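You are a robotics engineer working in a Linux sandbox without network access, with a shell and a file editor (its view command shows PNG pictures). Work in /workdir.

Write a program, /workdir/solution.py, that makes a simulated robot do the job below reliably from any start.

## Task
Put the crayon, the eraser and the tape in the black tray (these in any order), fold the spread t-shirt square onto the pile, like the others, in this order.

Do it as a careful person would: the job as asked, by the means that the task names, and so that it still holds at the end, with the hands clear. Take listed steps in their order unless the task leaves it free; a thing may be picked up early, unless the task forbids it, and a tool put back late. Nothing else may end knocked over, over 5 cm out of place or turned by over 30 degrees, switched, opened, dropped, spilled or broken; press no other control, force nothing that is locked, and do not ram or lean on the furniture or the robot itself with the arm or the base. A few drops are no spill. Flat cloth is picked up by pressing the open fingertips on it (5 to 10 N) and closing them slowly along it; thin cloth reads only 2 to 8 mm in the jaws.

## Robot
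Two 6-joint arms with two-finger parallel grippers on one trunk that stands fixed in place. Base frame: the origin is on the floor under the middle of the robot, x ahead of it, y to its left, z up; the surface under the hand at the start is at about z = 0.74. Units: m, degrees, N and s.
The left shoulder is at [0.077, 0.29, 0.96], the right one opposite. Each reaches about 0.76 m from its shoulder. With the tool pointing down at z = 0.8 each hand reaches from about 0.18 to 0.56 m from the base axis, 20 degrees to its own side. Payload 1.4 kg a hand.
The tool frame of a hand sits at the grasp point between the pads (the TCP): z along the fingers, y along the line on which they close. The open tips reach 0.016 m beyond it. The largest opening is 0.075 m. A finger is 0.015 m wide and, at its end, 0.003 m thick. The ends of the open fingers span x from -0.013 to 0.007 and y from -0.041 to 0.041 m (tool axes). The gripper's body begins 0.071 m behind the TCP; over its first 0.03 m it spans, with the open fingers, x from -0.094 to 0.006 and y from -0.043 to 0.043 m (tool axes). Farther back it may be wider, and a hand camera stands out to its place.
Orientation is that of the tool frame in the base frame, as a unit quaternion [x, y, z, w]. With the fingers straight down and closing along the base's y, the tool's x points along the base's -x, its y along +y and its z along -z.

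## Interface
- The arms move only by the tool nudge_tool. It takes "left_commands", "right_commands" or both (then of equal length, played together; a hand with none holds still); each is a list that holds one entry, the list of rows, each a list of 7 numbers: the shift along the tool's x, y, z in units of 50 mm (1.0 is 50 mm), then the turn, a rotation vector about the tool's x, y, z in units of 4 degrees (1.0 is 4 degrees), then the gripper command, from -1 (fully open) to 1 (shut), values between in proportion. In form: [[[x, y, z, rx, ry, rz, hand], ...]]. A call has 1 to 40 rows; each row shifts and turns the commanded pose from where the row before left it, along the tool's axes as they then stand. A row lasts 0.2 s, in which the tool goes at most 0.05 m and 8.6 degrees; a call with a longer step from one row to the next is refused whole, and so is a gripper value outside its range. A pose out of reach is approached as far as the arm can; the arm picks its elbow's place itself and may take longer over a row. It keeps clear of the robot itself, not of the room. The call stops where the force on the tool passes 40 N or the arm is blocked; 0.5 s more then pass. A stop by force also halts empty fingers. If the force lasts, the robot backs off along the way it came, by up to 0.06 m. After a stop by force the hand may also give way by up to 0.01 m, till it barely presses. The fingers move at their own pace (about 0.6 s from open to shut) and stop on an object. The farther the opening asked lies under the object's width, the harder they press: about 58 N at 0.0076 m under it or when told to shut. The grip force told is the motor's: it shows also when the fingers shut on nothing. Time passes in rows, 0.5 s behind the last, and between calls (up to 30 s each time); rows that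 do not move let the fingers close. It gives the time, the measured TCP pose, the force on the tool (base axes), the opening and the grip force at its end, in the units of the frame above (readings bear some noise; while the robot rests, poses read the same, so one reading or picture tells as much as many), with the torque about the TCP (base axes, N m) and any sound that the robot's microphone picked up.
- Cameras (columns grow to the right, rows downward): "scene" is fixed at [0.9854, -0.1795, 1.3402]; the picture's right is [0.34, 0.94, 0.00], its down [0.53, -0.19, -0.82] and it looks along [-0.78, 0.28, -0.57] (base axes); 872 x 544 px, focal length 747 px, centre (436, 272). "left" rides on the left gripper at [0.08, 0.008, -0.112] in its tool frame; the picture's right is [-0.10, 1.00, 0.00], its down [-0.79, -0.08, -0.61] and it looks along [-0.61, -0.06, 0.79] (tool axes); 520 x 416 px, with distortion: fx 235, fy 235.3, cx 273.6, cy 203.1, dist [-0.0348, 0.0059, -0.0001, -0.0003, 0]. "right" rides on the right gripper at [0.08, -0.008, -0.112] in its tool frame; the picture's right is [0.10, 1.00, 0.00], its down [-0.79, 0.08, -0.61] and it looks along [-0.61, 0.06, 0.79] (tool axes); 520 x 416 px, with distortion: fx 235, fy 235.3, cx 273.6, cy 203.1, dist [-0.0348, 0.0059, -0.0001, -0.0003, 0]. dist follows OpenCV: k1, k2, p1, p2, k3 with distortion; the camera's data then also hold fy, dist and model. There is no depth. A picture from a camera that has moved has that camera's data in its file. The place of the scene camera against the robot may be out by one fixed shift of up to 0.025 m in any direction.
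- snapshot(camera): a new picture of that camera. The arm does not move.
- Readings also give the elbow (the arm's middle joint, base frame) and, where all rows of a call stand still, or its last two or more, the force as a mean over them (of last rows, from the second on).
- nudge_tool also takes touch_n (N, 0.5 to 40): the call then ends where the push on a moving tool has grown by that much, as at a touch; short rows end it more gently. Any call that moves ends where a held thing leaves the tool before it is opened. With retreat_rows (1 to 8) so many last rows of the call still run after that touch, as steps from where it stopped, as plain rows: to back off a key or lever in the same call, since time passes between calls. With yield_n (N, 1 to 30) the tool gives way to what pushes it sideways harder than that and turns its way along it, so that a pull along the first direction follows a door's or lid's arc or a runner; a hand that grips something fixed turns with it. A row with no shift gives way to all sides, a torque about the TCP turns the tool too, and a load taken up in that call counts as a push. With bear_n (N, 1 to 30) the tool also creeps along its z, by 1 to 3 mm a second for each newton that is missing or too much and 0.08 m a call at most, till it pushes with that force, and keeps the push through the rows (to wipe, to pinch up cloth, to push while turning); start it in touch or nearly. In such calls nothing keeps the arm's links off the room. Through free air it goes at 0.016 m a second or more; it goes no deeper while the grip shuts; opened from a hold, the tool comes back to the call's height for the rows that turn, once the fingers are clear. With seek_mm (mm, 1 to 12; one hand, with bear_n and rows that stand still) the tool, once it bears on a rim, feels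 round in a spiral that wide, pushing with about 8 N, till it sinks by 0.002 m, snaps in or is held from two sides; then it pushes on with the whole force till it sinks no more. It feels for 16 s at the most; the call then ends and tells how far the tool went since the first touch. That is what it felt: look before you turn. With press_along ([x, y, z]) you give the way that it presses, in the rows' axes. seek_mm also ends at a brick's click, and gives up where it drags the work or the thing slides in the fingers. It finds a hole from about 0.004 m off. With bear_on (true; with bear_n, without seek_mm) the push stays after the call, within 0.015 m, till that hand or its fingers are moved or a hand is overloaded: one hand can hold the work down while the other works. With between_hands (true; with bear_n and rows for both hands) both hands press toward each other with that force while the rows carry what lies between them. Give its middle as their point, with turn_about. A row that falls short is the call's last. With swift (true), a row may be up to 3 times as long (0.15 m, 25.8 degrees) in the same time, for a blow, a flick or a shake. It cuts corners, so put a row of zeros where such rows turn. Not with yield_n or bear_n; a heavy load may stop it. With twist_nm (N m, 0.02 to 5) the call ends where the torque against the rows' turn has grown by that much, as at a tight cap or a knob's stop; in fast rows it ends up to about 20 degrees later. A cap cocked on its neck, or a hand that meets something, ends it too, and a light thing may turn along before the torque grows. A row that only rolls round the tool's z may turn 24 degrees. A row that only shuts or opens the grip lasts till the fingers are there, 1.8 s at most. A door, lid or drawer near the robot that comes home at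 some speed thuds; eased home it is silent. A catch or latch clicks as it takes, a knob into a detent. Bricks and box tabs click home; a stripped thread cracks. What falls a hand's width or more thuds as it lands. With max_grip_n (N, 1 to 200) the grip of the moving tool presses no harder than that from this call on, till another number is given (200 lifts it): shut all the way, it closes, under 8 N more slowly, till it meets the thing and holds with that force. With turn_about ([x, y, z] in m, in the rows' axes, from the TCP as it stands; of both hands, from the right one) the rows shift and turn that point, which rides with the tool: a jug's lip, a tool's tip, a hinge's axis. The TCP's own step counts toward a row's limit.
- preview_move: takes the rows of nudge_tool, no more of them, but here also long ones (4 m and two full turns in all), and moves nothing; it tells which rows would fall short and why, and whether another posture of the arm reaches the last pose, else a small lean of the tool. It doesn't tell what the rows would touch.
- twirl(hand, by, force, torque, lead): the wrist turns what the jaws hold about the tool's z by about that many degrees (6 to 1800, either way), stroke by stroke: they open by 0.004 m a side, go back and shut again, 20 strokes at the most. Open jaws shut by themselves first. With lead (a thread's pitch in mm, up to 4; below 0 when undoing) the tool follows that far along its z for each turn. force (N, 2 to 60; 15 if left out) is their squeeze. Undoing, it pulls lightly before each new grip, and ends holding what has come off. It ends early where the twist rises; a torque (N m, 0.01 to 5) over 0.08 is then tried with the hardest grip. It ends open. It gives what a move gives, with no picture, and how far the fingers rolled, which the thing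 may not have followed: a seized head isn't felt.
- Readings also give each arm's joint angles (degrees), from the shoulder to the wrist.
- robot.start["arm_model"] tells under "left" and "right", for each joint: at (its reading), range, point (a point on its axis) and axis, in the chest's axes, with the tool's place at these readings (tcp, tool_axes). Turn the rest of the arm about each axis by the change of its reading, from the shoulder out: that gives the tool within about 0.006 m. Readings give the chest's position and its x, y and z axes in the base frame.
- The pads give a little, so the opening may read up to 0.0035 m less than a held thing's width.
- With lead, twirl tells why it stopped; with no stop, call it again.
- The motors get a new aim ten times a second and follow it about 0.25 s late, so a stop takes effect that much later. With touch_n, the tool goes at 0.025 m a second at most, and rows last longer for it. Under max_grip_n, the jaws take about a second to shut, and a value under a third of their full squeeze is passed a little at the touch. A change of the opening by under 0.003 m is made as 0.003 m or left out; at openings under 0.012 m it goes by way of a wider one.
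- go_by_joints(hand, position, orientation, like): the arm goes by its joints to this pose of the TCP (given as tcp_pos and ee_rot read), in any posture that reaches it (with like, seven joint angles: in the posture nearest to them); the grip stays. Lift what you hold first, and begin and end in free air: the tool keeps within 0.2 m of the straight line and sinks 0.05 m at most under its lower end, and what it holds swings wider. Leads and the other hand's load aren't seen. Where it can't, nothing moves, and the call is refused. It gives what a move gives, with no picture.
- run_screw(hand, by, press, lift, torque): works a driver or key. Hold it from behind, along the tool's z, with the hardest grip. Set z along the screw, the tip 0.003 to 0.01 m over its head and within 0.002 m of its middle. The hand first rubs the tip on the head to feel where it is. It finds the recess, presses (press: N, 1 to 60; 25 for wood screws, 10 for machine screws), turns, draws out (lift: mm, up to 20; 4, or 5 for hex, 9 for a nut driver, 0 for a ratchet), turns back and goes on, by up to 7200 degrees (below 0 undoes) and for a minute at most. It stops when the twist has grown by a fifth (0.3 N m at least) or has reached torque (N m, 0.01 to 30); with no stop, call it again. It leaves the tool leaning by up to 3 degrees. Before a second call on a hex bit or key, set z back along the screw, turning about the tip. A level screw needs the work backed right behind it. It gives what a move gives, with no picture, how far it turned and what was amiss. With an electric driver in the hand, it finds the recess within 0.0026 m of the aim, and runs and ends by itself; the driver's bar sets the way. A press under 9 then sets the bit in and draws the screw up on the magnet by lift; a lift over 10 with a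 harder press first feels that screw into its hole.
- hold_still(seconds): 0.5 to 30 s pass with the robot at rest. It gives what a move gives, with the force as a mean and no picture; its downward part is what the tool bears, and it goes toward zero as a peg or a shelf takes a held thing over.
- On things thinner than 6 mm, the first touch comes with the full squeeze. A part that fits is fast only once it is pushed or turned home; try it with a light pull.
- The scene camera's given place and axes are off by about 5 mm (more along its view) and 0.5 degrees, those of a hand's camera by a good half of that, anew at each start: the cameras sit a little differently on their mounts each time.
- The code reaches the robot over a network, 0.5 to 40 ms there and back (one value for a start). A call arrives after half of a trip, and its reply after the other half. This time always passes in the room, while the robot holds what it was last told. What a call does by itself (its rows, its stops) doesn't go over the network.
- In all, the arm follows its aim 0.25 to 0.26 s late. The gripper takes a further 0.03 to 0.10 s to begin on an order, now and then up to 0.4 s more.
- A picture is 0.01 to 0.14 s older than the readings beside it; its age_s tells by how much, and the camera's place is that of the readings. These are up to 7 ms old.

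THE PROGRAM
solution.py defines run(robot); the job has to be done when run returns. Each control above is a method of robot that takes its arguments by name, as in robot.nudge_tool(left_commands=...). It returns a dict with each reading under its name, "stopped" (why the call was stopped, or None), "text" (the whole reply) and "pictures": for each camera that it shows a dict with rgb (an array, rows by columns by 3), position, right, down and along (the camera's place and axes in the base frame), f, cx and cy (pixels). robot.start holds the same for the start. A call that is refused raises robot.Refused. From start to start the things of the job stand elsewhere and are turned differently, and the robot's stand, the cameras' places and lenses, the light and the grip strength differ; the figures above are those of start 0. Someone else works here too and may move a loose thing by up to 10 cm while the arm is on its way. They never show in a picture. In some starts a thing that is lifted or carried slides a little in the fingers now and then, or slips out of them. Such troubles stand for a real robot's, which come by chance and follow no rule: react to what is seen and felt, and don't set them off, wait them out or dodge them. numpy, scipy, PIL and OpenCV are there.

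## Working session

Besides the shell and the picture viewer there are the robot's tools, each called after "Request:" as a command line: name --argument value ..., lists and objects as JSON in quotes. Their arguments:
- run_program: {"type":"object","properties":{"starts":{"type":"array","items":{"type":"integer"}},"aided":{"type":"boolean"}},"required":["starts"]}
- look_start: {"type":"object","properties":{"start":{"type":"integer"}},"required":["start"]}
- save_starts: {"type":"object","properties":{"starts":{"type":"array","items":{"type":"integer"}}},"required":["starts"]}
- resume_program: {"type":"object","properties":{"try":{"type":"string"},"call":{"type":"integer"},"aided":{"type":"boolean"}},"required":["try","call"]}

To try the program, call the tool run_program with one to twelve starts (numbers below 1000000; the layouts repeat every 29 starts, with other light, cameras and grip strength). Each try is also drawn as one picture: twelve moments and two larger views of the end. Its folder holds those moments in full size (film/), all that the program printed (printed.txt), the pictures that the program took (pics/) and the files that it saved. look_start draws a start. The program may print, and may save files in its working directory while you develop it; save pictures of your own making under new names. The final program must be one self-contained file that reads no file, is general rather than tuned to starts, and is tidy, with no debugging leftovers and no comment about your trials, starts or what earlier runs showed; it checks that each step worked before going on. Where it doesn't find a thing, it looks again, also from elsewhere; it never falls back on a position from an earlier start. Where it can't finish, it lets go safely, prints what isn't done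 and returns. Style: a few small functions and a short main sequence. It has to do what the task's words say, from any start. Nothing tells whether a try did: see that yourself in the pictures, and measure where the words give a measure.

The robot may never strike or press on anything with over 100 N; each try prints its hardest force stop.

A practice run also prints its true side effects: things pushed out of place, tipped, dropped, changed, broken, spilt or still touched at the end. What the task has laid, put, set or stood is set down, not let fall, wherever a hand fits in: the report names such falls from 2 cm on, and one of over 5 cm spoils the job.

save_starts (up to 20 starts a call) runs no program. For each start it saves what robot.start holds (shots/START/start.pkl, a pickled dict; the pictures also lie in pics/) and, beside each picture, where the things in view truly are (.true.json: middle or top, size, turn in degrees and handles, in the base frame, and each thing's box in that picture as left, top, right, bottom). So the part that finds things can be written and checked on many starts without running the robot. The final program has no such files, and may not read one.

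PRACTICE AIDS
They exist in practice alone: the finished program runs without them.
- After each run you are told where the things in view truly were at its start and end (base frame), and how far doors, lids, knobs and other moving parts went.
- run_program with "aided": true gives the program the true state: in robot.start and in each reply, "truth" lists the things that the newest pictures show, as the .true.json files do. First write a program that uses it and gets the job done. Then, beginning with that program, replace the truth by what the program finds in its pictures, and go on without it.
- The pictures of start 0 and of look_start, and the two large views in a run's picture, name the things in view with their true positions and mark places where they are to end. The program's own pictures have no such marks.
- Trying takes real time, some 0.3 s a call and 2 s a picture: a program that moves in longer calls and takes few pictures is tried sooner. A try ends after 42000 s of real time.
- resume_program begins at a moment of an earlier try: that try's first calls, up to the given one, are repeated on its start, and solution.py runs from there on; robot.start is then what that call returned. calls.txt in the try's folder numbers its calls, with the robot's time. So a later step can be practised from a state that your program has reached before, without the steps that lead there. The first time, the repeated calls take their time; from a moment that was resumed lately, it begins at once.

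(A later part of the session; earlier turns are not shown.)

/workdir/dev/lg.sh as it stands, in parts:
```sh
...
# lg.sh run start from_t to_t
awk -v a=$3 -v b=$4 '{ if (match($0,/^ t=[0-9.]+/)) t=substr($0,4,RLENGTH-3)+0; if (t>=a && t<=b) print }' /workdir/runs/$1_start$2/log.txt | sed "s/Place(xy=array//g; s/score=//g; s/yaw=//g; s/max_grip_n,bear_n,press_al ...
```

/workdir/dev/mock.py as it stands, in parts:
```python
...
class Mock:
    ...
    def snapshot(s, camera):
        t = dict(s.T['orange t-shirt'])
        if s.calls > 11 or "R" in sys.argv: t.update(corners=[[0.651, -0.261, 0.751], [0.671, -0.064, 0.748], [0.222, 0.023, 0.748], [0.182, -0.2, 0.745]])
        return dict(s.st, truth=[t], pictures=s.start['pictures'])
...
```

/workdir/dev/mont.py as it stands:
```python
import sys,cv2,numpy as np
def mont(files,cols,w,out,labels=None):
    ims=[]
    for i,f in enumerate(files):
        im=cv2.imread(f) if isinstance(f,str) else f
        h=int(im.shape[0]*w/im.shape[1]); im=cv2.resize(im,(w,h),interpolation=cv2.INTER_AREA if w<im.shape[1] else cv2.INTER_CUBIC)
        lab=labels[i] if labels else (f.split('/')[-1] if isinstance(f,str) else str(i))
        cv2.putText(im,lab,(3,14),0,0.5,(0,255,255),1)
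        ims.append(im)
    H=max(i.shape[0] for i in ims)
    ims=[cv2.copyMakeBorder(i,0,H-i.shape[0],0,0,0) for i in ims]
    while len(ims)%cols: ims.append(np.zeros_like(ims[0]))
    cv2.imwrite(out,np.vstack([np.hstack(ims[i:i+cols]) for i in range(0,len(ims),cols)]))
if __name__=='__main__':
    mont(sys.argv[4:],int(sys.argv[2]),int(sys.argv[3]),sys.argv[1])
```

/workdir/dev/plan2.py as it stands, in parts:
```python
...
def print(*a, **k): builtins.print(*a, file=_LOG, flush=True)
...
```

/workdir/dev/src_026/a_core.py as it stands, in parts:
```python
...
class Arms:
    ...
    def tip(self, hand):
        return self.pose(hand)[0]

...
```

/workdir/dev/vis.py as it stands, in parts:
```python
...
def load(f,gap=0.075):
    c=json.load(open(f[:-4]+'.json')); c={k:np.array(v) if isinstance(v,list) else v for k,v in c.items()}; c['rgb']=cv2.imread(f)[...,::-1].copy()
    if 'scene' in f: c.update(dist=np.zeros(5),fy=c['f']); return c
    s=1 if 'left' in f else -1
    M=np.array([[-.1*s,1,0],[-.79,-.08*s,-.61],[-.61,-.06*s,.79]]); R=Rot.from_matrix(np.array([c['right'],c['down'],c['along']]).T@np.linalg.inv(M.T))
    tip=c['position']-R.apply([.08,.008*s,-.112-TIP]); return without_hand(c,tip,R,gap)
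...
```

View /workdir/dev/m1.png

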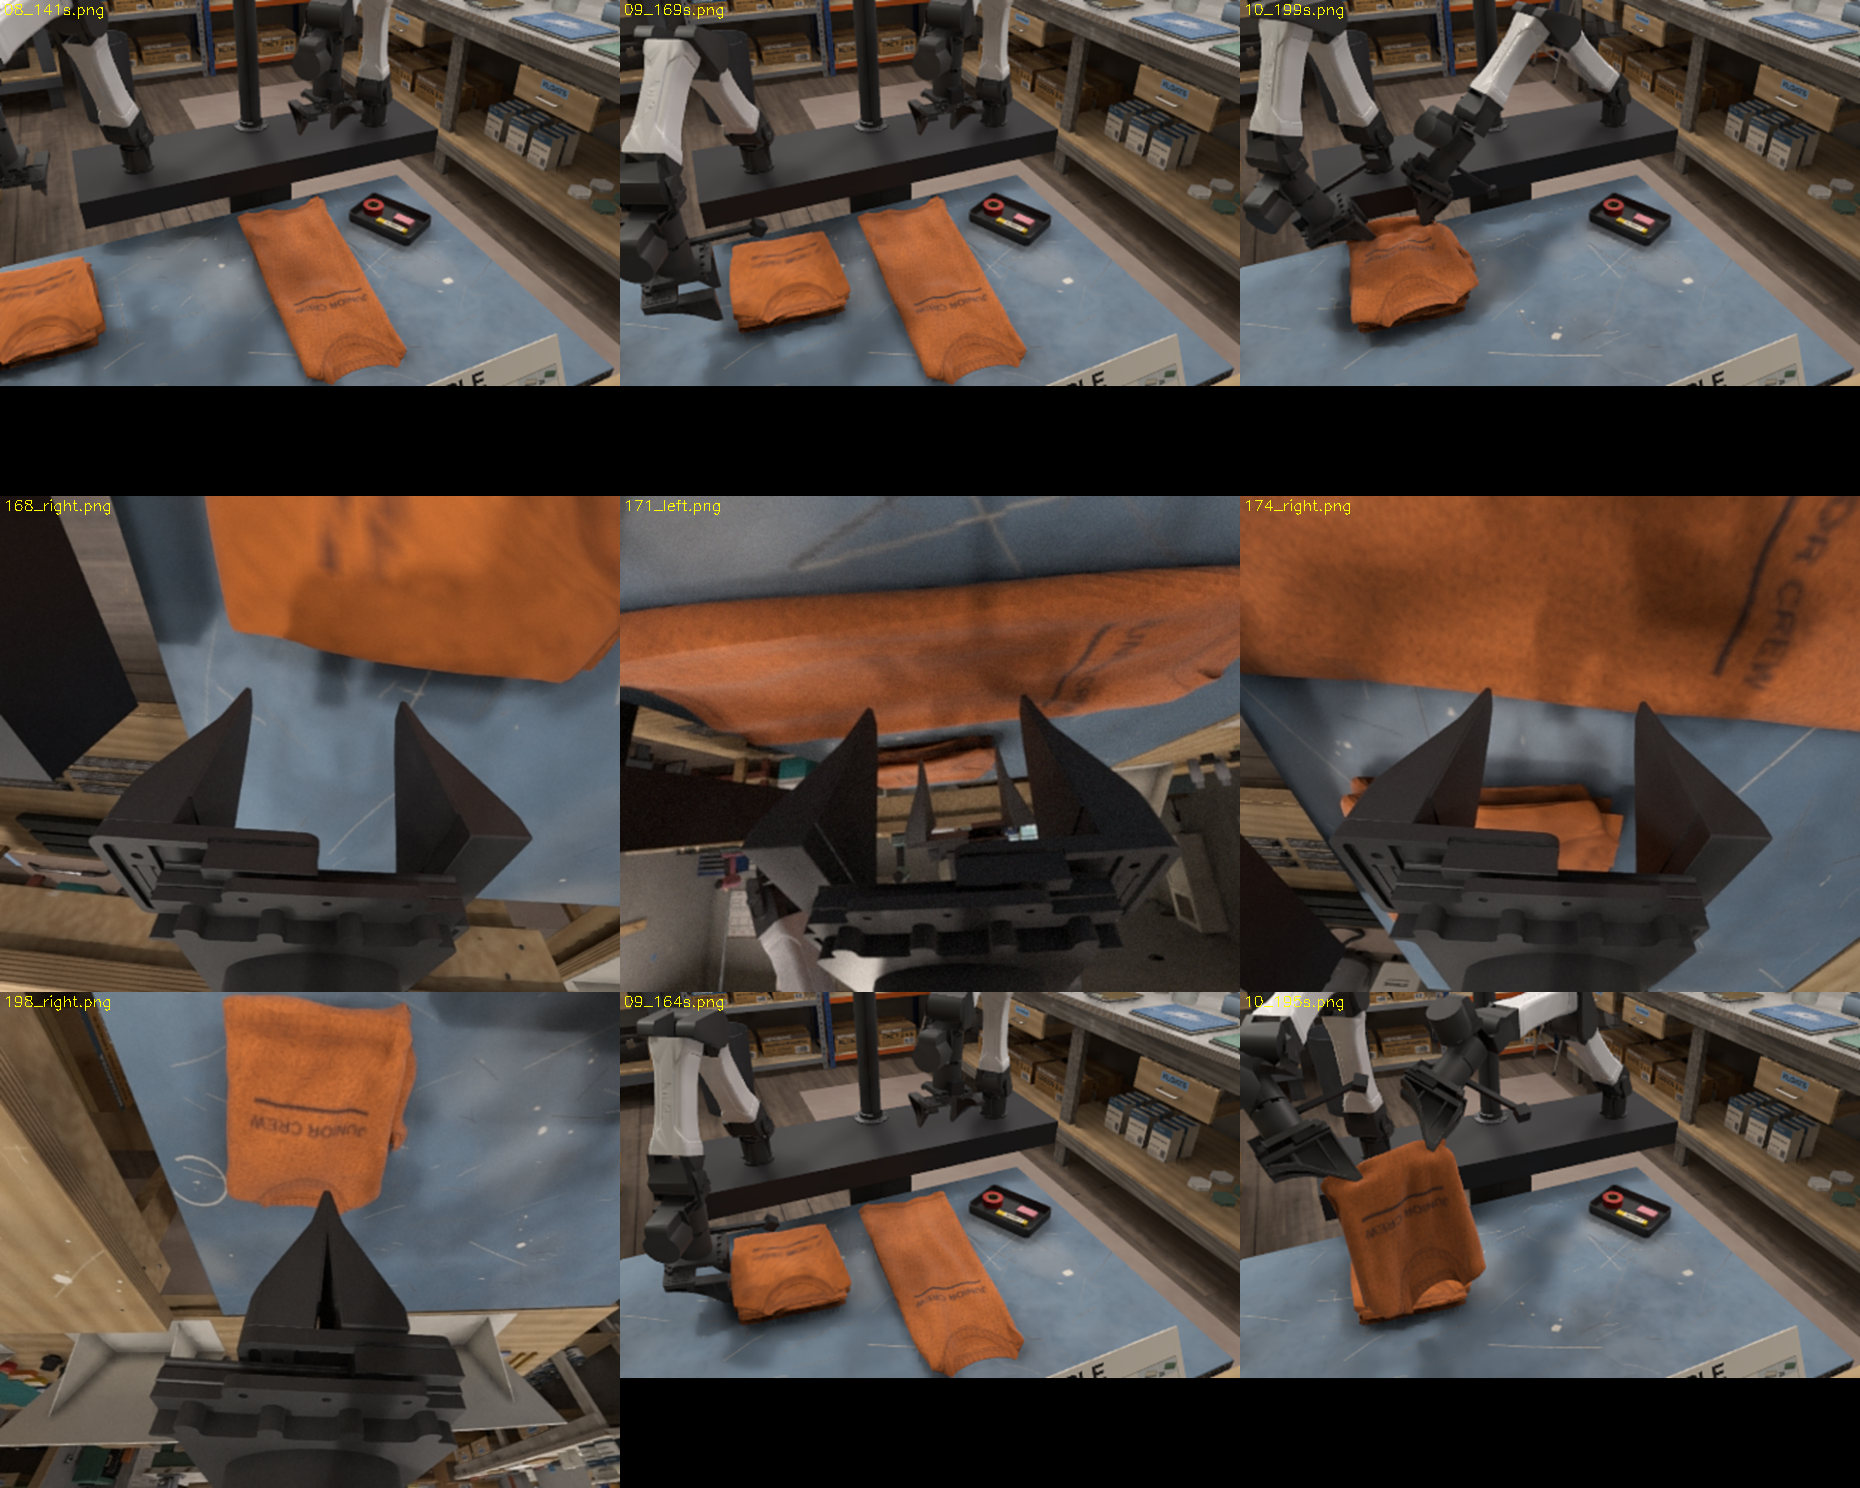

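```bash
cd /workdir; tail -34 runs/026_start162/calls.txt; echo; for f in runs/0[12]*/log.txt; do awk -v f=$f '/^edge right/{w=1} /max_grip_n,bear_n/{match($0,/op=[0-9.]+/); s=s (w?" W":" ") $2 substr($0,RSTART+3,RLENGTH-3)} END{if(s)print f, s}' $f; done | tail -60
```

```text
135 162.4 s nudge_tool
136 165.9 s nudge_tool
137 168.7 s nudge_tool
138 169.7 s hold_still
139 169.7 s snapshot
140 170.9 s nudge_tool
141 171.9 s hold_still
142 171.9 s snapshot
143 175.6 s nudge_tool
144 176.6 s hold_still
145 176.6 s snapshot
146 177.6 s hold_still
147 177.6 s snapshot
148 179.2 s nudge_tool
149 182.9 s nudge_tool
150 184.4 s nudge_tool
151 188.2 s nudge_tool
152 190.8 s nudge_tool
153 193.5 s nudge_tool
154 197.2 s nudge_tool
155 197.9 s nudge_tool
156 198.8 s nudge_tool
157 199.9 s nudge_tool
158 202.9 s nudge_tool
159 208.0 s nudge_tool
160 209.5 s nudge_tool
161 212.1 s nudge_tool
162 213.1 s nudge_tool
163 217.0 s nudge_tool
164 220.9 s nudge_tool
165 222.5 s nudge_tool
166 223.5 s hold_still
167 223.5 s snapshot
168 225.4 s nudge_tool

runs/018_start31/log.txt  l0.0037 r0.0031 Wl0.0068 Wr0.0054
runs/018_start32/log.txt  l0.0039 r0.0025 Wl0.0053 Wr0.0053
runs/018_start36/log.txt  l0.0035 r0.0029 Wl0.0051 Wr0.0058
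runs/018_start37/log.txt  l0.0035 r0.0026 Wl0.0062 Wr0.0054
runs/018_start41/log.txt  l0.0048 r0.0328 r0.0427 r0.0034 Wl0.0055 Wr0.006
runs/018_start44/log.txt  l0.0037 r0.0025 Wl0.0055 Wr0.002 Wr0.0037 Wr0.0055
runs/018_start45/log.txt  l0.0032 r0.0028 Wl0.006 Wr0.0048
runs/018_start51/log.txt  l0.0032 r0.0331 r0.043 r0.0531
runs/018_start56/log.txt  l0.0033 r0.0026 Wl0.0059 Wr0.0052
runs/018_start57/log.txt  l0.0036 r0.0027 Wl0.0059 Wr0.0056
runs/019_start2/log.txt  l0.0031 r0.0027 Wl0.0027 Wl0.0 Wl0.0
runs/019_start22/log.txt  l0.0018 r0.0028
runs/019_start23/log.txt  l0.0033 r0.0029 Wl0.007 Wr0.0055
runs/019_start25/log.txt  l0.0033 r0.0027 Wl0.0069 Wr0.0063
runs/019_start26/log.txt  l0.003 r0.0028 Wl0.0062 Wr0.0056
runs/019_start28/log.txt  l0.0031 r0.0029 Wl0.0063 Wr0.0067
runs/019_start3/log.txt  l0.0032 r0.003 Wl0.0044 Wr0.0048
runs/019_start32/log.txt  l0.0034 r0.0028 Wl0.0073 Wr0.0039 Wr0.0056
runs/019_start33/log.txt  l0.0034 r0.0029 Wl0.0063 Wr0.0057
runs/019_start6/log.txt  l0.0032 r0.003 Wl0.006 Wr0.0039 Wr0.0019 Wr0.0022
runs/019_start7/log.txt  l0.0034 r0.0029 Wl0.0055 Wr0.0035 Wr0.0039 Wr0.0033
runs/019_start9/log.txt  l0.003 r0.0029 Wl0.0202 Wl0.0209 Wl0.0209
runs/020_start18/log.txt  l0.003 r0.0027 Wl0.0049 Wr0.0053
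runs/020_start2/log.txt  l0.0035 r0.0027 Wl0.0059 Wr0.0062
runs/020_start22/log.txt  l0.0037 r0.0025 Wl0.0064 Wr0.0053
runs/020_start25/log.txt  l0.0039 r0.0024 Wl0.006 Wr0.006
runs/020_start26/log.txt  l0.0032 r0.0028 Wl0.0056 Wr0.002 Wr0.0048
runs/020_start28/log.txt  l0.0036 r0.0031 Wl0.0058 Wr0.0059
runs/020_start3/log.txt  l0.0039 r0.0028 Wl0.006 Wr0.0032 Wr0.0035 Wr0.0048
runs/020_start32/log.txt  l0.0039 r0.0031 Wl0.0056 Wr0.0053
runs/020_start33/log.txt  l0.004 r0.003 Wl0.0059 Wr0.003 Wr0.0065
runs/020_start6/log.txt  l0.0032 r0.003 Wl0.006 Wr0.0043
runs/020_start7/log.txt  l0.0039 r0.0029 Wl0.0059 Wr0.0022 Wr0.0059
runs/020_start9/log.txt  l0.0036 r0.0025 Wl0.0062 Wr0.0056
runs/021_start3/log.txt  r0.003 r0.003 r0.0071
runs/022_start1/log.txt  l0.0034 r0.0031 Wl0.0057 Wr0.0057
runs/022_start11/log.txt  l0.0035 r0.0027 Wl0.0059 Wr0.0059
runs/022_start15/log.txt  l0.003 r0.0027 Wl0.0054 Wr0.0051
runs/022_start16/log.txt  l0.0025 r0.003 Wl0.006 Wr0.0057
runs/022_start25/log.txt  l0.0039 r0.0027 Wl0.0063 Wr0.0057
runs/022_start27/log.txt  l0.0053 r0.0027 Wl0.0068 Wr0.0061
runs/022_start3/log.txt  l0.0035 r0.0025 Wl0.0062 Wr0.0057
runs/022_start33/log.txt  l0.004 r0.0032 Wl0.0053 Wr0.0061
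runs/022_start4/log.txt  l0.0041 r0.0027 Wl0.0059 Wr0.0057
runs/022_start7/log.txt  l0.0039 r0.0027 Wl0.0058 Wr0.006
runs/022_start8/log.txt  l0.0035 r0.0026 Wl0.0055 Wr0.0067
runs/023_start10/log.txt  l0.0054 r0.0032 Wl0.007 Wr0.0061
runs/023_start12/log.txt  l0.0029 r0.0029 Wl0.0055 Wr0.0055
runs/023_start13/log.txt  l0.0329 l0.0035 r0.0024 Wl0.0059 Wr0.0059
runs/023_start14/log.txt  l0.0041 r0.003 Wl0.0059 Wr0.0059
runs/023_start17/log.txt  l0.0036 r0.0029 Wl0.0057 Wr0.0059
runs/023_start19/log.txt  l0.0033 r0.0015 Wl0.0045 Wr0.0057
runs/023_start20/log.txt  l0.0038 r0.0027 Wl0.0053 Wr0.0057
runs/023_start21/log.txt  l0.0037 r0.0028 Wl0.0053 Wr0.006
runs/023_start23/log.txt  l0.0035 r0.0031 Wl0.0057 Wr0.0055
runs/023_start24/log.txt  l0.0039 r0.0031 Wl0.0057 Wr0.0058
runs/023_start5/log.txt  l0.004 r0.0033 Wl0.0056 Wr0.0066
runs/027_start141/log.txt  l0.0039 r0.0 r0.0014
runs/027_start146/log.txt  l0.0038 r0.0034 Wl0.0059 Wr0.0065
runs/027_start162/log.txt  l0.0031 r0.0031 Wl0.0068 Wr0.0068
```

```bash
cd /workdir; grep -H "search collar" runs/0[12]*/log.txt | sed -E 's/Place\(xy=array//; s/runs\///; s/\/log.txt:search collar//; s/np.float[0-9]+//' | tail -70
```

```text
019_start2 [ 0.6649 -0.167 ] ([ 0.6609, -0.141 ]), yaw=-6.0, score=0.8806325942277908)
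019_start22 [ 0.6695 -0.2243] ([ 0.6495, -0.2563]), yaw=-8.0, score=0.9158630333840847)
019_start23 [ 0.6689 -0.1637] ([ 0.6589, -0.1577]), yaw=-4.0, score=0.9081263355910778)
019_start25 [ 0.669 -0.164] ([ 0.639, -0.15 ]), yaw=6.0, score=0.8005026280879974)
019_start26 [ 0.6682 -0.0844] ([ 0.6682, -0.0604]), yaw=-4.0, score=0.8975877501070499)
019_start28 [ 0.6688 -0.2063] ([ 0.6448, -0.1983]), yaw=2.0, score=0.7787527143955231)
019_start3 [ 0.6694 -0.0602] ([ 0.6874, -0.0322]), yaw=-6.0, score=0.8914384469389915)
019_start32 [ 0.6687 -0.0694] ([ 0.6947, -0.0314]), yaw=-7.0, score=0.8836334571242332)
019_start33 [ 0.6665 -0.1282] ([ 0.6545, -0.0942]), yaw=4.0, score=0.8751750960946083)
019_start6 [ 0.6672 -0.1982] ([ 0.6492, -0.1662]), yaw=3.0, score=0.8619210496544838)
019_start7 [ 0.6615 -0.2526] ([ 0.6795, -0.2066]), yaw=-2.0, score=0.9135649837553501)
019_start9 [ 0.6757 -0.1764] ([ 0.6697, -0.1804]), yaw=3.0, score=0.8560451902449131)
020_start18 [ 0.6728 -0.1323] ([ 0.6648, -0.1263]), yaw=-1.0, score=0.8905680850148201)
020_start2 [ 0.6654 -0.1679] ([ 0.6654, -0.1419]), yaw=-6.0, score=0.880415640771389)
020_start22 [ 0.6698 -0.2236] ([ 0.6458, -0.2496]), yaw=-10.0, score=0.8572945967316628)
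020_start25 [ 0.667  -0.1675] ([ 0.635 , -0.1515]), yaw=3.0, score=0.8094660639762878)
020_start26 [ 0.6697 -0.078 ] ([ 0.6617, -0.064 ]), yaw=-6.0, score=0.9049443863332272)
020_start28 [ 0.6705 -0.1943] ([ 0.6445, -0.1863]), yaw=3.0, score=0.7976332902908325)
020_start3 [ 0.6691 -0.0577] ([ 0.6871, -0.0357]), yaw=-8.0, score=0.8968198671936989)
020_start32 [ 0.6667 -0.0701] ([ 0.6967, -0.0341]), yaw=-9.0, score=0.9060267396271229)
020_start33 [ 0.6634 -0.1251] ([ 0.6474, -0.0931]), yaw=4.0, score=0.8737852349877357)
020_start6 [ 0.6667 -0.1957] ([ 0.6447, -0.1777]), yaw=-3.0, score=0.8522062674164772)
020_start7 [ 0.6617 -0.2497] ([ 0.6777, -0.2097]), yaw=-4.0, score=0.9080939777195454)
020_start9 [ 0.6748 -0.1728] ([ 0.6648, -0.1768]), yaw=3.0, score=0.884790938347578)
022_start1 [ 0.6617 -0.1851] ([ 0.6537, -0.1691]), yaw=3.0, score=0.866629034280777)
022_start11 [ 0.6672 -0.1269] ([ 0.6552, -0.1249]), yaw=4.0, score=0.840912476181984)
022_start15 [ 0.6676 -0.0788] ([ 0.7256, -0.0568]), yaw=-9.0, score=0.8852871768176556)
022_start16 [ 0.676 -0.182] ([ 0.66 , -0.198]), yaw=-4.0, score=0.8491143360733986)
022_start25 [ 0.6681 -0.1627] ([ 0.6361, -0.1507]), yaw=4.0, score=0.8073689639568329)
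022_start27 [ 0.6737 -0.0729] ([ 0.6557, -0.0749]), yaw=-3.0, score=0.8699694201350212)
022_start3 [ 0.6696 -0.0573] ([ 0.6896, -0.0393]), yaw=-10.0, score=0.8930755034089088)
022_start33 [ 0.6637 -0.1247] ([ 0.6477, -0.0927]), yaw=4.0, score=0.8680196478962898)
022_start4 [ 0.6658 -0.1234] ([ 0.6618, -0.0954]), yaw=4.0, score=0.8721190690994263)
022_start7 [ 0.6599 -0.2569] ([ 0.6739, -0.2089]), yaw=-3.0, score=0.8913200870156288)
022_start8 [ 0.6774 -0.0985] ([ 0.6574, -0.1305]), yaw=-2.0, score=0.8545389175415039)
023_start10 [ 0.6728 -0.1359] ([ 0.6628, -0.1199]), yaw=-3.0, score=0.9074049890041351)
023_start12 [ 0.6726 -0.2086] ([ 0.6566, -0.2486]), yaw=-6.0, score=0.8710034489631653)
023_start13 [ 0.6635 -0.2321] ([ 0.6415, -0.2221]), yaw=3.0, score=0.8720370903611183)
023_start14 [ 0.6689 -0.1109] ([ 0.6589, -0.0909]), yaw=-3.0, score=0.8968356624245644)
023_start17 [ 0.6652 -0.2229] ([ 0.6732, -0.2169]), yaw=4.0, score=0.8833907470107079)
023_start19 [ 0.6718 -0.0901] ([ 0.6618, -0.0861]), yaw=-10.0, score=0.878082349896431)
023_start20 [ 0.6722 -0.1068] ([ 0.6522, -0.1188]), yaw=-2.0, score=0.8711078017950058)
023_start21 [ 0.6638 -0.1667] ([ 0.6558, -0.1427]), yaw=3.0, score=0.8926831930875778)
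023_start23 [ 0.6699 -0.1648] ([ 0.6619, -0.1588]), yaw=-4.0, score=0.9004888720810413)
023_start24 [ 0.6702 -0.0688] ([ 0.6482, -0.0628]), yaw=-4.0, score=0.8564622029662132)
023_start5 [ 0.6722 -0.0839] ([ 0.6562, -0.0979]), yaw=-1.0, score=0.7317357212305069)
027_start141 [ 0.6669 -0.1675] ([ 0.6229, -0.0435]), yaw=15.0, score=0.8697178829461336)
027_start146 [ 0.6648 -0.1857] ([ 0.6608, -0.1697]), yaw=3.0, score=0.8796671107411385)
027_start162 [ 0.6659 -0.2229] ([ 0.6619, -0.2149]), yaw=4.0, score=0.891339436173439)
```

```bash
cd /workdir; cat dev/vis.py; cat > solution.py <<'E'
def run(robot):
    s = robot.start
    for k in s:
        if k.startswith(('left_', 'right_')): print(k, s[k])
    r = robot.snapshot(camera="scene")
    print([t for t in r["truth"] if t["name"] == "orange t-shirt"])
    robot.snapshot(camera="left"); robot.snapshot(camera="right")
E
```

```text
import os,json,glob,sys; sys.path.insert(0,'/workdir/dev')
from mont import mont
os.chdir('/tmp')
for _f in ('a_core','b_see','c_items','d_shirt'):
    if os.path.exists(f'/workdir/src/{_f}.py'): exec(open(f'/workdir/src/{_f}.py').read())
os.chdir('/workdir')
def load(f,gap=0.075):
    c=json.load(open(f[:-4]+'.json')); c={k:np.array(v) if isinstance(v,list) else v for k,v in c.items()}; c['rgb']=cv2.imread(f)[...,::-1].copy()
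    if 'scene' in f: c.update(dist=np.zeros(5),fy=c['f']); return c
    s=1 if 'left' in f else -1
    M=np.array([[-.1*s,1,0],[-.79,-.08*s,-.61],[-.61,-.06*s,.79]]); R=Rot.from_matrix(np.array([c['right'],c['down'],c['along']]).T@np.linalg.inv(M.T))
    tip=c['position']-R.apply([.08,.008*s,-.112-TIP]); return without_hand(c,tip,R,gap)
def show(pic,shape,place,half=0.06,size=240):
    g=np.linspace(half,-half,size); rgb=top_view(pic,place.xy,0,g,g,shape.z); m=(shape.colour(rgb)*rgb.any(-1)*255).astype('u1'); im=np.hstack([rgb[...,::-1],np.dstack([m]*3)]).copy()
    for o in shape.outlines:
        p=((half-turned(o,place.yaw)[:,::-1])/(2*half)*size).astype('i4'); cv2.polylines(im,[p,p+[size,0]],True,(0,255,0),1)
    return im
```

Request:
resume_program --try "026_start162" --call 153 --aided true

```text
start 162: the program ran to its end; ended at 194 s after 3 calls; force stops 0; side effects: crew pile was pushed out of place; crew tee is still touched; picture: runs/028_start162/film.png
truly, at the start (base frame, m): crayon middle [0.288, -0.001, 0.748], turned 164.0 degrees; black tray top [0.336, 0.199, 0.744], turned -64.0 degrees; eraser middle [0.357, 0.074, 0.748], turned -67.0 degrees; tape middle [0.431, 0.011, 0.749], turned -83.0 degrees; orange t-shirt middle [0.454, -0.22, 0.742], its own corners (two of the hem, then the upper outer ends) [[0.194, -0.038, 0.742], [0.194, -0.402, 0.743], [0.581, -0.495, 0.743], [0.581, 0.054, 0.743]], the middle of its top edge [0.678, -0.22, 0.742], 100% lying open; tray middle [0.336, 0.199, 0.754], turned -64.0 degrees
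truly, at the end (base frame, m): crayon middle [0.36, 0.184, 0.752], turned -152.0 degrees; black tray top [0.332, 0.197, 0.744], turned -63.0 degrees; eraser middle [0.352, 0.222, 0.752], turned 26.0 degrees; tape middle [0.28, 0.184, 0.753], turned -14.0 degrees; orange t-shirt middle [0.466, -0.302, 0.965], its own corners (two of the hem, then the upper outer ends) [[0.447, -0.223, 0.864], [0.467, -0.346, 0.849], [0.444, -0.286, 0.891], [0.483, -0.337, 0.898]], the middle of its top edge [0.491, -0.287, 0.84], 11% lying open; folded orange t-shirt middle [0.338, -0.304, 0.771], turned -93.0 degrees; folded orange t-shirt middle [0.334, -0.309, 0.75], turned -94.0 degrees
left_tcp_pos [0.45, -0.2381, 1.0727]
left_ee_rot [0.709, 0.461, 0.056, 0.53]
left_ft_force [-4.7, 8.3, -4.1]
left_wrist_torque [-0.05, 0.05, -0.08]
left_opening 0.0053
left_grip_force 31.3
left_joint angles [59.1, 47.8, 0.0, 42.8, 25.3, 97.3, -59.4]
left_elbow [0.171, 0.1151, 1.137]
right_tcp_pos [0.4473, -0.3651, 1.0706]
right_ee_rot [0.539, 0.704, 0.41, 0.215]
right_ft_force [-2.5, 2.0, -1.3]
right_wrist_torque [0.0, 0.12, -0.07]
right_opening 0.0056
right_grip_force 31.0
right_joint angles [-30.5, 0.7, 0.0, 104.7, 35.3, 47.6, 60.2]
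right_elbow [0.08, -0.3119, 1.224]
[{'name': 'orange t-shirt', 'centre': [0.466, -0.303, 0.965], 'corners': [[0.457, -0.406, 1.06], [0.532, -0.391, 0.848], [0.516, -0.206, 0.862], [0.399, -0.206, 0.881]], 'top_z': 1.079, 'own_corners': [[0.445, -0.223, 0.864], [0.467, -0.346, 0.849], [0.444, -0.287, 0.891], [0.484, -0.337, 0.898]], 'lies_open': 0.11, 'neck': [0.492, -0.287, 0.84]}]
```

```bash
cd /workdir; ls runs/028_start162/pics | head -20; python3 - <<'P'
import glob,cv2,sys
sys.path.insert(0,'dev')
from mont import mont
p=sorted(glob.glob('runs/028_start162/pics/*.png'))
sc=[f for f in p if 'scene' in f][-1]
a=cv2.imread(sc)[150:544,0:450]
b=cv2.imread(sorted(glob.glob('runs/027_start162/film/*.png'))[10]); b=b[150*b.shape[0]//544:,0:450*b.shape[0]//544]
c=cv2.imread('runs/026_start162/film/10_199s.png'); c=c[150*c.shape[0]//544:,0:450*c.shape[0]//544]
mont([a,b,c]+p[-2:],3,600,'dev/m1.png')
P
```

```text
183_scene.json
183_scene.png
184_left.json
184_left.png
185_right.json
185_right.png
```

View /workdir/dev/m1.png

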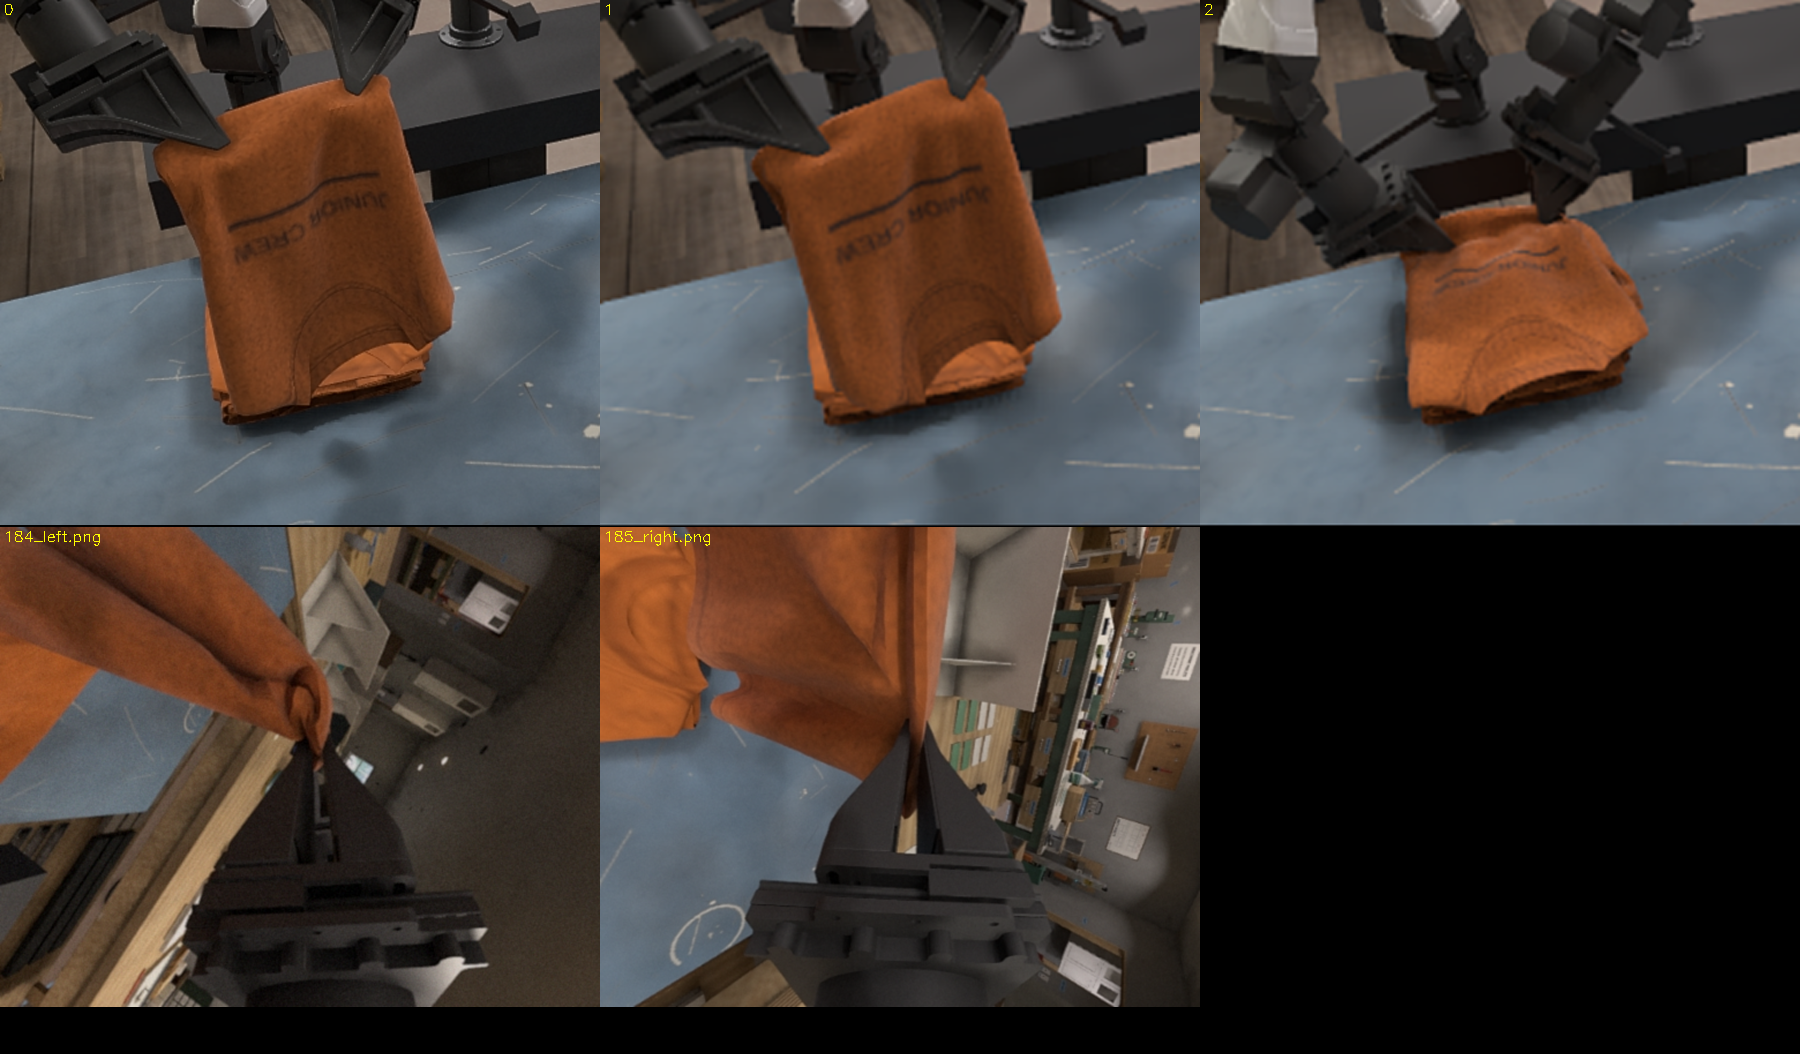

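```bash
cd /workdir; cat > dev/flap.py <<'P'
import re,glob,ast,numpy as np,sys
for f in sorted(glob.glob('runs/0*/log.txt')):
    if int(f[5:8])<int(sys.argv[1]): continue
    L=open(f).read().split('\n'); tip={}; op={}; out=[]; strip=None; laid=None;pile=None
    for l in L:
        m=re.match(r' t=\S+ (\w) n=\d+ tip=\[(.*?)\].*op=(\S+)',l)
        if m: tip[m[1]]=np.array(m[2].split(),float); op[m[1]]=float(m[3])
        if 'TRUTH strip shirt' in l: strip=ast.literal_eval(l[l.index('{'):])
        if 'TRUTH drape shirt' in l: out.append((dict(tip),ast.literal_eval(l[l.index('{'):]),dict(op)))
        if 'TRUTH laid shirt' in l: laid=ast.literal_eval(l[l.index('{'):])
    if len(out)<2 or not strip: continue
    t,d,op=out[1]; mid=(t['l']+t['r'])/2; oc=(np.array(d['own_corners'])-mid)*1000
    s=np.array(strip['own_corners'])
    e=''
    if laid: e=((np.array(laid['own_corners'])[:2,:2]-np.array([mid[0]-.23+.104,mid[1]]))*1000).round().astype(int).tolist()
    print(f[5:-8].ljust(14),'strip hem gap',int(np.linalg.norm(s[0]-s[1])*1000),'span',int(np.linalg.norm(t['l']-t['r'])*1000),'L',oc[0].round().astype(int),'R',oc[1].round().astype(int),'neck',((np.array(d['neck'])-mid)*1000).round().astype(int),'laid',e,op['l'])
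P
python3 dev/flap.py 20
```

```text
020_start18    strip hem gap 50 span 120 L [  18   49 -257] R [  17  -39 -244] neck [  45  -14 -212] laid [[148, 57], [126, -60]] 0.0046
020_start2     strip hem gap 78 span 131 L [  -3   60 -218] R [   9  -57 -246] neck [  43    1 -214] laid [[88, 46], [98, -67]] 0.0055
020_start22    strip hem gap 75 span 122 L [   5   21 -231] R [   5  -47 -207] neck [  42  -29 -216] laid [[104, 20], [80, -47]] 0.006
020_start25    strip hem gap 60 span 119 L [  23   37 -233] R [  11  -49 -212] neck [  37  -42 -190] laid [[112, 38], [82, -59]] 0.0054
020_start26    strip hem gap 40 span 122 L [  22   44 -256] R [  11  -60 -243] neck [  44  -15 -217] laid [[136, 69], [115, -56]] 0.005
020_start28    strip hem gap 90 span 129 L [   1   43 -216] R [   9  -64 -217] neck [  37  -14 -197] laid [[94, 49], [87, -65]] 0.0056
020_start3     strip hem gap 54 span 131 L [  15   80 -234] R [  -1 -114 -222] neck [  50  -24 -219] laid [[109, 94], [82, -100]] 0.0055
020_start32    strip hem gap 54 span 125 L [  15   63 -241] R [  18  -67 -237] neck [  49  -10 -216] laid [[124, 85], [109, -65]] 0.0053
020_start33    strip hem gap 70 span 134 L [  10   76 -236] R [  24  -54 -221] neck [  36  -31 -205] laid [[101, 92], [109, -53]] 0.0055
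020_start6     strip hem gap 44 span 111 L [  11   36 -261] R [  12  -81 -243] neck [  53   -5 -217] laid [[125, 49], [94, -90]] 0.0055
020_start7     strip hem gap 68 span 131 L [  -2   65 -243] R [  27  -29 -236] neck [  44  -20 -232] laid [[92, 80], [111, -42]] 0.005
020_start9     strip hem gap 96 span 134 L [  26   40 -231] R [   2  -57 -220] neck [  46   -8 -197] laid [[120, 51], [94, -69]] 0.006
022_start1     strip hem gap 85 span 132 L [   1   79 -220] R [   6  -42 -212] neck [  19  -16 -220] laid [[84, 85], [84, -50]] 0.0052
022_start11    strip hem gap 78 span 132 L [  21   58 -234] R [   8  -44 -199] neck [  38  -14 -210] laid [[119, 78], [82, -35]] 0.0055
022_start15    strip hem gap 71 span 141 L [  18   79 -239] R [  15  -43 -225] neck [  44   -4 -233] laid [[114, 106], [91, -42]] 0.005
022_start16    strip hem gap 54 span 117 L [  16   43 -232] R [  16  -47 -224] neck [  56  -28 -218] laid [[112, 48], [90, -64]] 0.006
022_start25    strip hem gap 66 span 127 L [  12   60 -232] R [  -7  -89 -194] neck [  34  -19 -207] laid [[96, 96], [59, -90]] 0.0057
022_start27    strip hem gap 71 span 124 L [  17   44 -224] R [  22  -61 -219] neck [  46  -22 -208] laid [[98, 44], [94, -54]] 0.0065
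022_start3     strip hem gap 106 span 128 L [  20   71 -226] R [  12  -44 -219] neck [  56  -11 -220] laid [[106, 74], [88, -48]] 0.0057
022_start33    strip hem gap 63 span 130 L [  15   41 -236] R [   8  -55 -209] neck [  41  -19 -214] laid [[113, 37], [86, -56]] 0.0051
022_start4     strip hem gap 88 span 137 L [  22   72 -233] R [   9  -58 -209] neck [  49  -24 -214] laid [[106, 81], [84, -52]] 0.0057
022_start7     strip hem gap 77 span 122 L [  23   75 -237] R [  11  -58 -232] neck [  39  -21 -233] laid [[103, 113], [85, -51]] 0.0053
022_start8     strip hem gap 86 span 125 L [  13   13 -213] R [  11  -50 -201] neck [  48  -13 -208] laid [[103, 16], [83, -46]] 0.0046
023_start10    strip hem gap 84 span 122 L [  12   62 -217] R [  22  -47 -211] neck [  62    8 -216] laid [[93, 54], [89, -74]] 0.0067
023_start12    strip hem gap 54 span 112 L [  22   44 -224] R [  15  -47 -218] neck [  56   -5 -222] laid [[109, 44], [87, -61]] 0.0051
023_start13    strip hem gap 69 span 114 L [   1   46 -219] R [ -10  -58 -200] neck [  33    6 -215] laid [[79, 61], [63, -51]] 0.0056
023_start14    strip hem gap 79 span 120 L [   9   49 -222] R [   4  -26 -210] neck [  51   -2 -215] laid [[101, 54], [88, -24]] 0.0059
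023_start17    strip hem gap 100 span 130 L [  12   61 -214] R [   6  -39 -218] neck [  30   -4 -224] laid [[93, 68], [89, -45]] 0.0055
023_start19    strip hem gap 139 span 127 L [ -20   53 -202] R [   0  -47 -215] neck [  36  -27 -223] laid [[67, 45], [72, -60]] 0.0042
023_start20    strip hem gap 67 span 111 L [  12   36 -228] R [   2  -39 -205] neck [  43   -9 -212] laid [[106, 40], [77, -38]] 0.0049
023_start21    strip hem gap 92 span 116 L [  16   52 -215] R [  13  -62 -195] neck [  36   11 -209] laid [[100, 55], [69, -72]] 0.0051
023_start23    strip hem gap 78 span 118 L [   8   70 -216] R [  -5  -28 -215] neck [  29   10 -219] laid [[89, 65], [80, -39]] 0.0055
023_start24    strip hem gap 80 span 114 L [  -7   74 -224] R [   5  -37 -213] neck [  37    1 -218] laid [[96, 70], [85, -39]] 0.0054
023_start5     strip hem gap 65 span 112 L [   7   52 -242] R [  10  -37 -213] neck [  36   22 -206] laid [[118, 52], [95, -38]] 0.0053
```

```bash
cd /workdir; cat > dev/flap2.py <<'P'
import re,glob,ast,numpy as np,sys
rows=[]
for f in sorted(glob.glob('runs/0*/log.txt')):
    if int(f[5:8])<int(sys.argv[1]): continue
    L=open(f).read().split('\n'); strip=None
    for l in L:
        if 'TRUTH strip shirt' in l: strip=ast.literal_eval(l[l.index('{'):])
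    if not strip: continue
    c=np.array(strip['corners'])[:,:2]; o=np.array(strip['own_corners'])[:,:2]; n=np.array(strip['neck'])[:2]
    near=c[np.argsort(c[:,0])[:2]]; near=near[np.argsort(-near[:,1])]; far=c[np.argsort(c[:,0])[2:]]; far=far[np.argsort(-far[:,1])]
    u=far.mean(0)-near.mean(0); u/=np.linalg.norm(u); v=np.array([-u[1],u[0]]); m=near.mean(0)
    R=lambda p:((p-m)@np.c_[u,v]*1000).round().astype(int)
    r=np.r_[R(near)[:,1],R(far)[:,1],R(o[:2]).ravel(),R(n)]; rows.append(r)
    print(f[5:-8].ljust(14),'near',R(near)[:,1],'far',R(far)[:,1],'hem',R(o[:2]).tolist(),'neck',R(n))
print(np.mean(rows,0).round(),np.std(rows,0).round())
P
python3 dev/flap2.py 22; cat dev/strip.py | head -30
```

```text
022_start1     near [ 106 -106] far [ 93 -93] hem [[-8, 42], [0, -42]] neck [476  11]
022_start11    near [ 105 -105] far [ 90 -90] hem [[-10, 30], [0, -48]] neck [473  14]
022_start15    near [ 93 -93] far [ 90 -90] hem [[-8, 47], [14, -20]] neck [477   7]
022_start16    near [ 97 -97] far [ 80 -80] hem [[5, 29], [-3, -24]] neck [472 -20]
022_start25    near [ 101 -101] far [ 100 -100] hem [[-6, 27], [1, -39]] neck [473  15]
022_start27    near [ 97 -97] far [ 97 -97] hem [[3, 31], [-3, -40]] neck [473  -5]
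022_start3     near [ 101 -101] far [ 88 -88] hem [[3, 67], [1, -39]] neck [470  -4]
022_start33    near [ 100 -100] far [ 86 -86] hem [[-2, 26], [-2, -37]] neck [473  -2]
022_start4     near [ 100 -100] far [ 97 -97] hem [[-2, 45], [0, -43]] neck [475   6]
022_start7     near [ 104 -104] far [ 92 -92] hem [[-5, 41], [-7, -37]] neck [466   2]
022_start8     near [ 105 -105] far [ 89 -89] hem [[-7, 26], [-5, -60]] neck [466  -5]
023_start10    near [ 107 -107] far [ 84 -84] hem [[-4, 40], [-2, -44]] neck [470  -9]
023_start12    near [ 97 -97] far [ 87 -87] hem [[0, 28], [-1, -26]] neck [473 -13]
023_start13    near [ 99 -99] far [ 75 -75] hem [[-13, 38], [1, -30]] neck [473  17]
023_start14    near [ 105 -105] far [ 98 -98] hem [[0, 30], [-5, -49]] neck [473   5]
023_start17    near [ 111 -111] far [ 92 -92] hem [[-6, 45], [-4, -56]] neck [472   1]
023_start19    near [ 114 -114] far [ 72 -72] hem [[-2, 71], [-12, -68]] neck [460 -30]
023_start20    near [ 102 -102] far [ 82 -82] hem [[-5, 30], [-5, -38]] neck [472  -8]
023_start21    near [ 107 -107] far [ 94 -94] hem [[-10, 43], [-1, -49]] neck [472   3]
023_start23    near [ 103 -103] far [ 92 -92] hem [[-7, 44], [-4, -35]] neck [469   3]
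023_start24    near [ 100 -100] far [ 88 -88] hem [[-3, 45], [-5, -35]] neck [470  -5]
023_start5     near [ 101 -101] far [ 86 -86] hem [[-9, 26], [6, -37]] neck [474  29]
[ 102. -102.   89.  -89.   -4.   39.   -2.  -41.  471.    1.] [ 5.  5.  7.  7.  5. 12.  5. 11.  4. 13.]
import sys; sys.path.insert(0,'/workdir/dev')
from vis import *
import re,ast
ims=[];lab=[]
for d in sorted(glob.glob(f'runs/{sys.argv[1]}_start*'),key=lambda d:int(d.split('start')[1])):
    L=open(d+'/log.txt').read(); s=re.search(r"TRUTH strip shirt (.*)",L)
    if not s: continue
    t=ast.literal_eval(s[1]); n=np.array(t['neck'][:2]); C=np.array(t['corners'])[:,:2]; C=C[np.argsort(C[:,0])]
    mid=C[:2].mean(0); yaw=angle_of(n-mid)
    fs=sorted(glob.glob(d+'/pics/*scene.png')); tags=[x for x in re.findall(r"TRUTH (\w+) shirt",L) if x!='end']
    p=load(fs[1+tags.index('strip')])
    a=np.arange(.54,-.04,-.0015); b=np.arange(.16,-.16,-.0015); rgb=top_view(p,mid,yaw,a,b,.75); im=rgb[...,::-1].copy(); m=CLOTH(rgb)
    px=lambda q:(int((.16-turned(q-mid,-yaw)[1])/.0015),int((.54-turned(q-mid,-yaw)[0])/.0015))
    for q in (n,*C): cv2.circle(im,px(q),3,(255,255,255),-1)
    for v in (-.1075,0,.1075): cv2.line(im,(int((.16-v)/.0015),0),(int((.16-v)/.0015),999),(0,255,0),1)
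    out=[]
    for u in (.04,.14,.245,.34,.42):
        r=m[np.abs(a-u).argmin()]; k=len(b)//2; l=k; 
        while l>0 and r[l-1:l+1].any(): l-=1
        while k<len(b)-1 and r[k:k+2].any(): k+=1
        out.append('%d/%d=%d'%(b[l]*1000,b[k]*1000,(b[l]-b[k])*1000-3))
    print(d.split('start')[1],*out); ims.append(im); lab.append(d.split('start')[1])
mont(ims,min(6,len(ims)),214,'dev/m1.png',lab)
```

```bash
cd /workdir; awk '$2>84 && $2<175' runs/026_start146/calls.txt | grep -v hold_still | awk '{printf "%s:%s%s ",$1,$2,($4=="snapshot"?"S":"")}'; echo; python3 - <<'P'
import glob,cv2,sys,json
sys.path.insert(0,'dev')
from mont import mont
p=[f for f in sorted(glob.glob('runs/026_start146/pics/*left.png')) if json.load(open(f[:-3]+'json'))['position'][2]<0.99]
print(len(p))
mont(p[-16:],4,400,'dev/m1.png')
P
```

```text
83:84.4 84:86.5 86:87.5S 87:88.8 89:89.8S 90:91.5 92:92.5S 93:93.7 95:94.7S 96:96.6 98:97.6S 99:98.9 101:99.9S 102:103.1 104:104.1S 105:105.3 106:107.6 107:109.9 108:110.8 109:111.5 110:115.1 111:116.0 112:117.3 113:118.4 115:119.4S 116:120.6 118:121.6S 119:123.4 121:124.5S 122:125.7 124:126.7S 125:128.1 127:129.1S 128:129.8 130:130.9S 131:132.1 132:133.3 133:134.3 134:135.0 135:135.7 136:137.1 138:138.1S 139:139.3 141:140.3S 142:142.0 144:143.0S 145:144.3 147:145.3S 148:146.6 150:147.7S 151:148.4 153:149.4S 154:150.3 155:151.5 156:152.5 157:153.2 158:153.9 159:155.5 161:156.5S 162:157.8 164:158.8S 165:160.4 167:161.4S 168:162.7 170:163.7S 171:165.2 173:166.3S 174:167.5 175:168.8 176:169.8 177:170.5 178:171.2 179:172.8 181:173.8S 
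26
```

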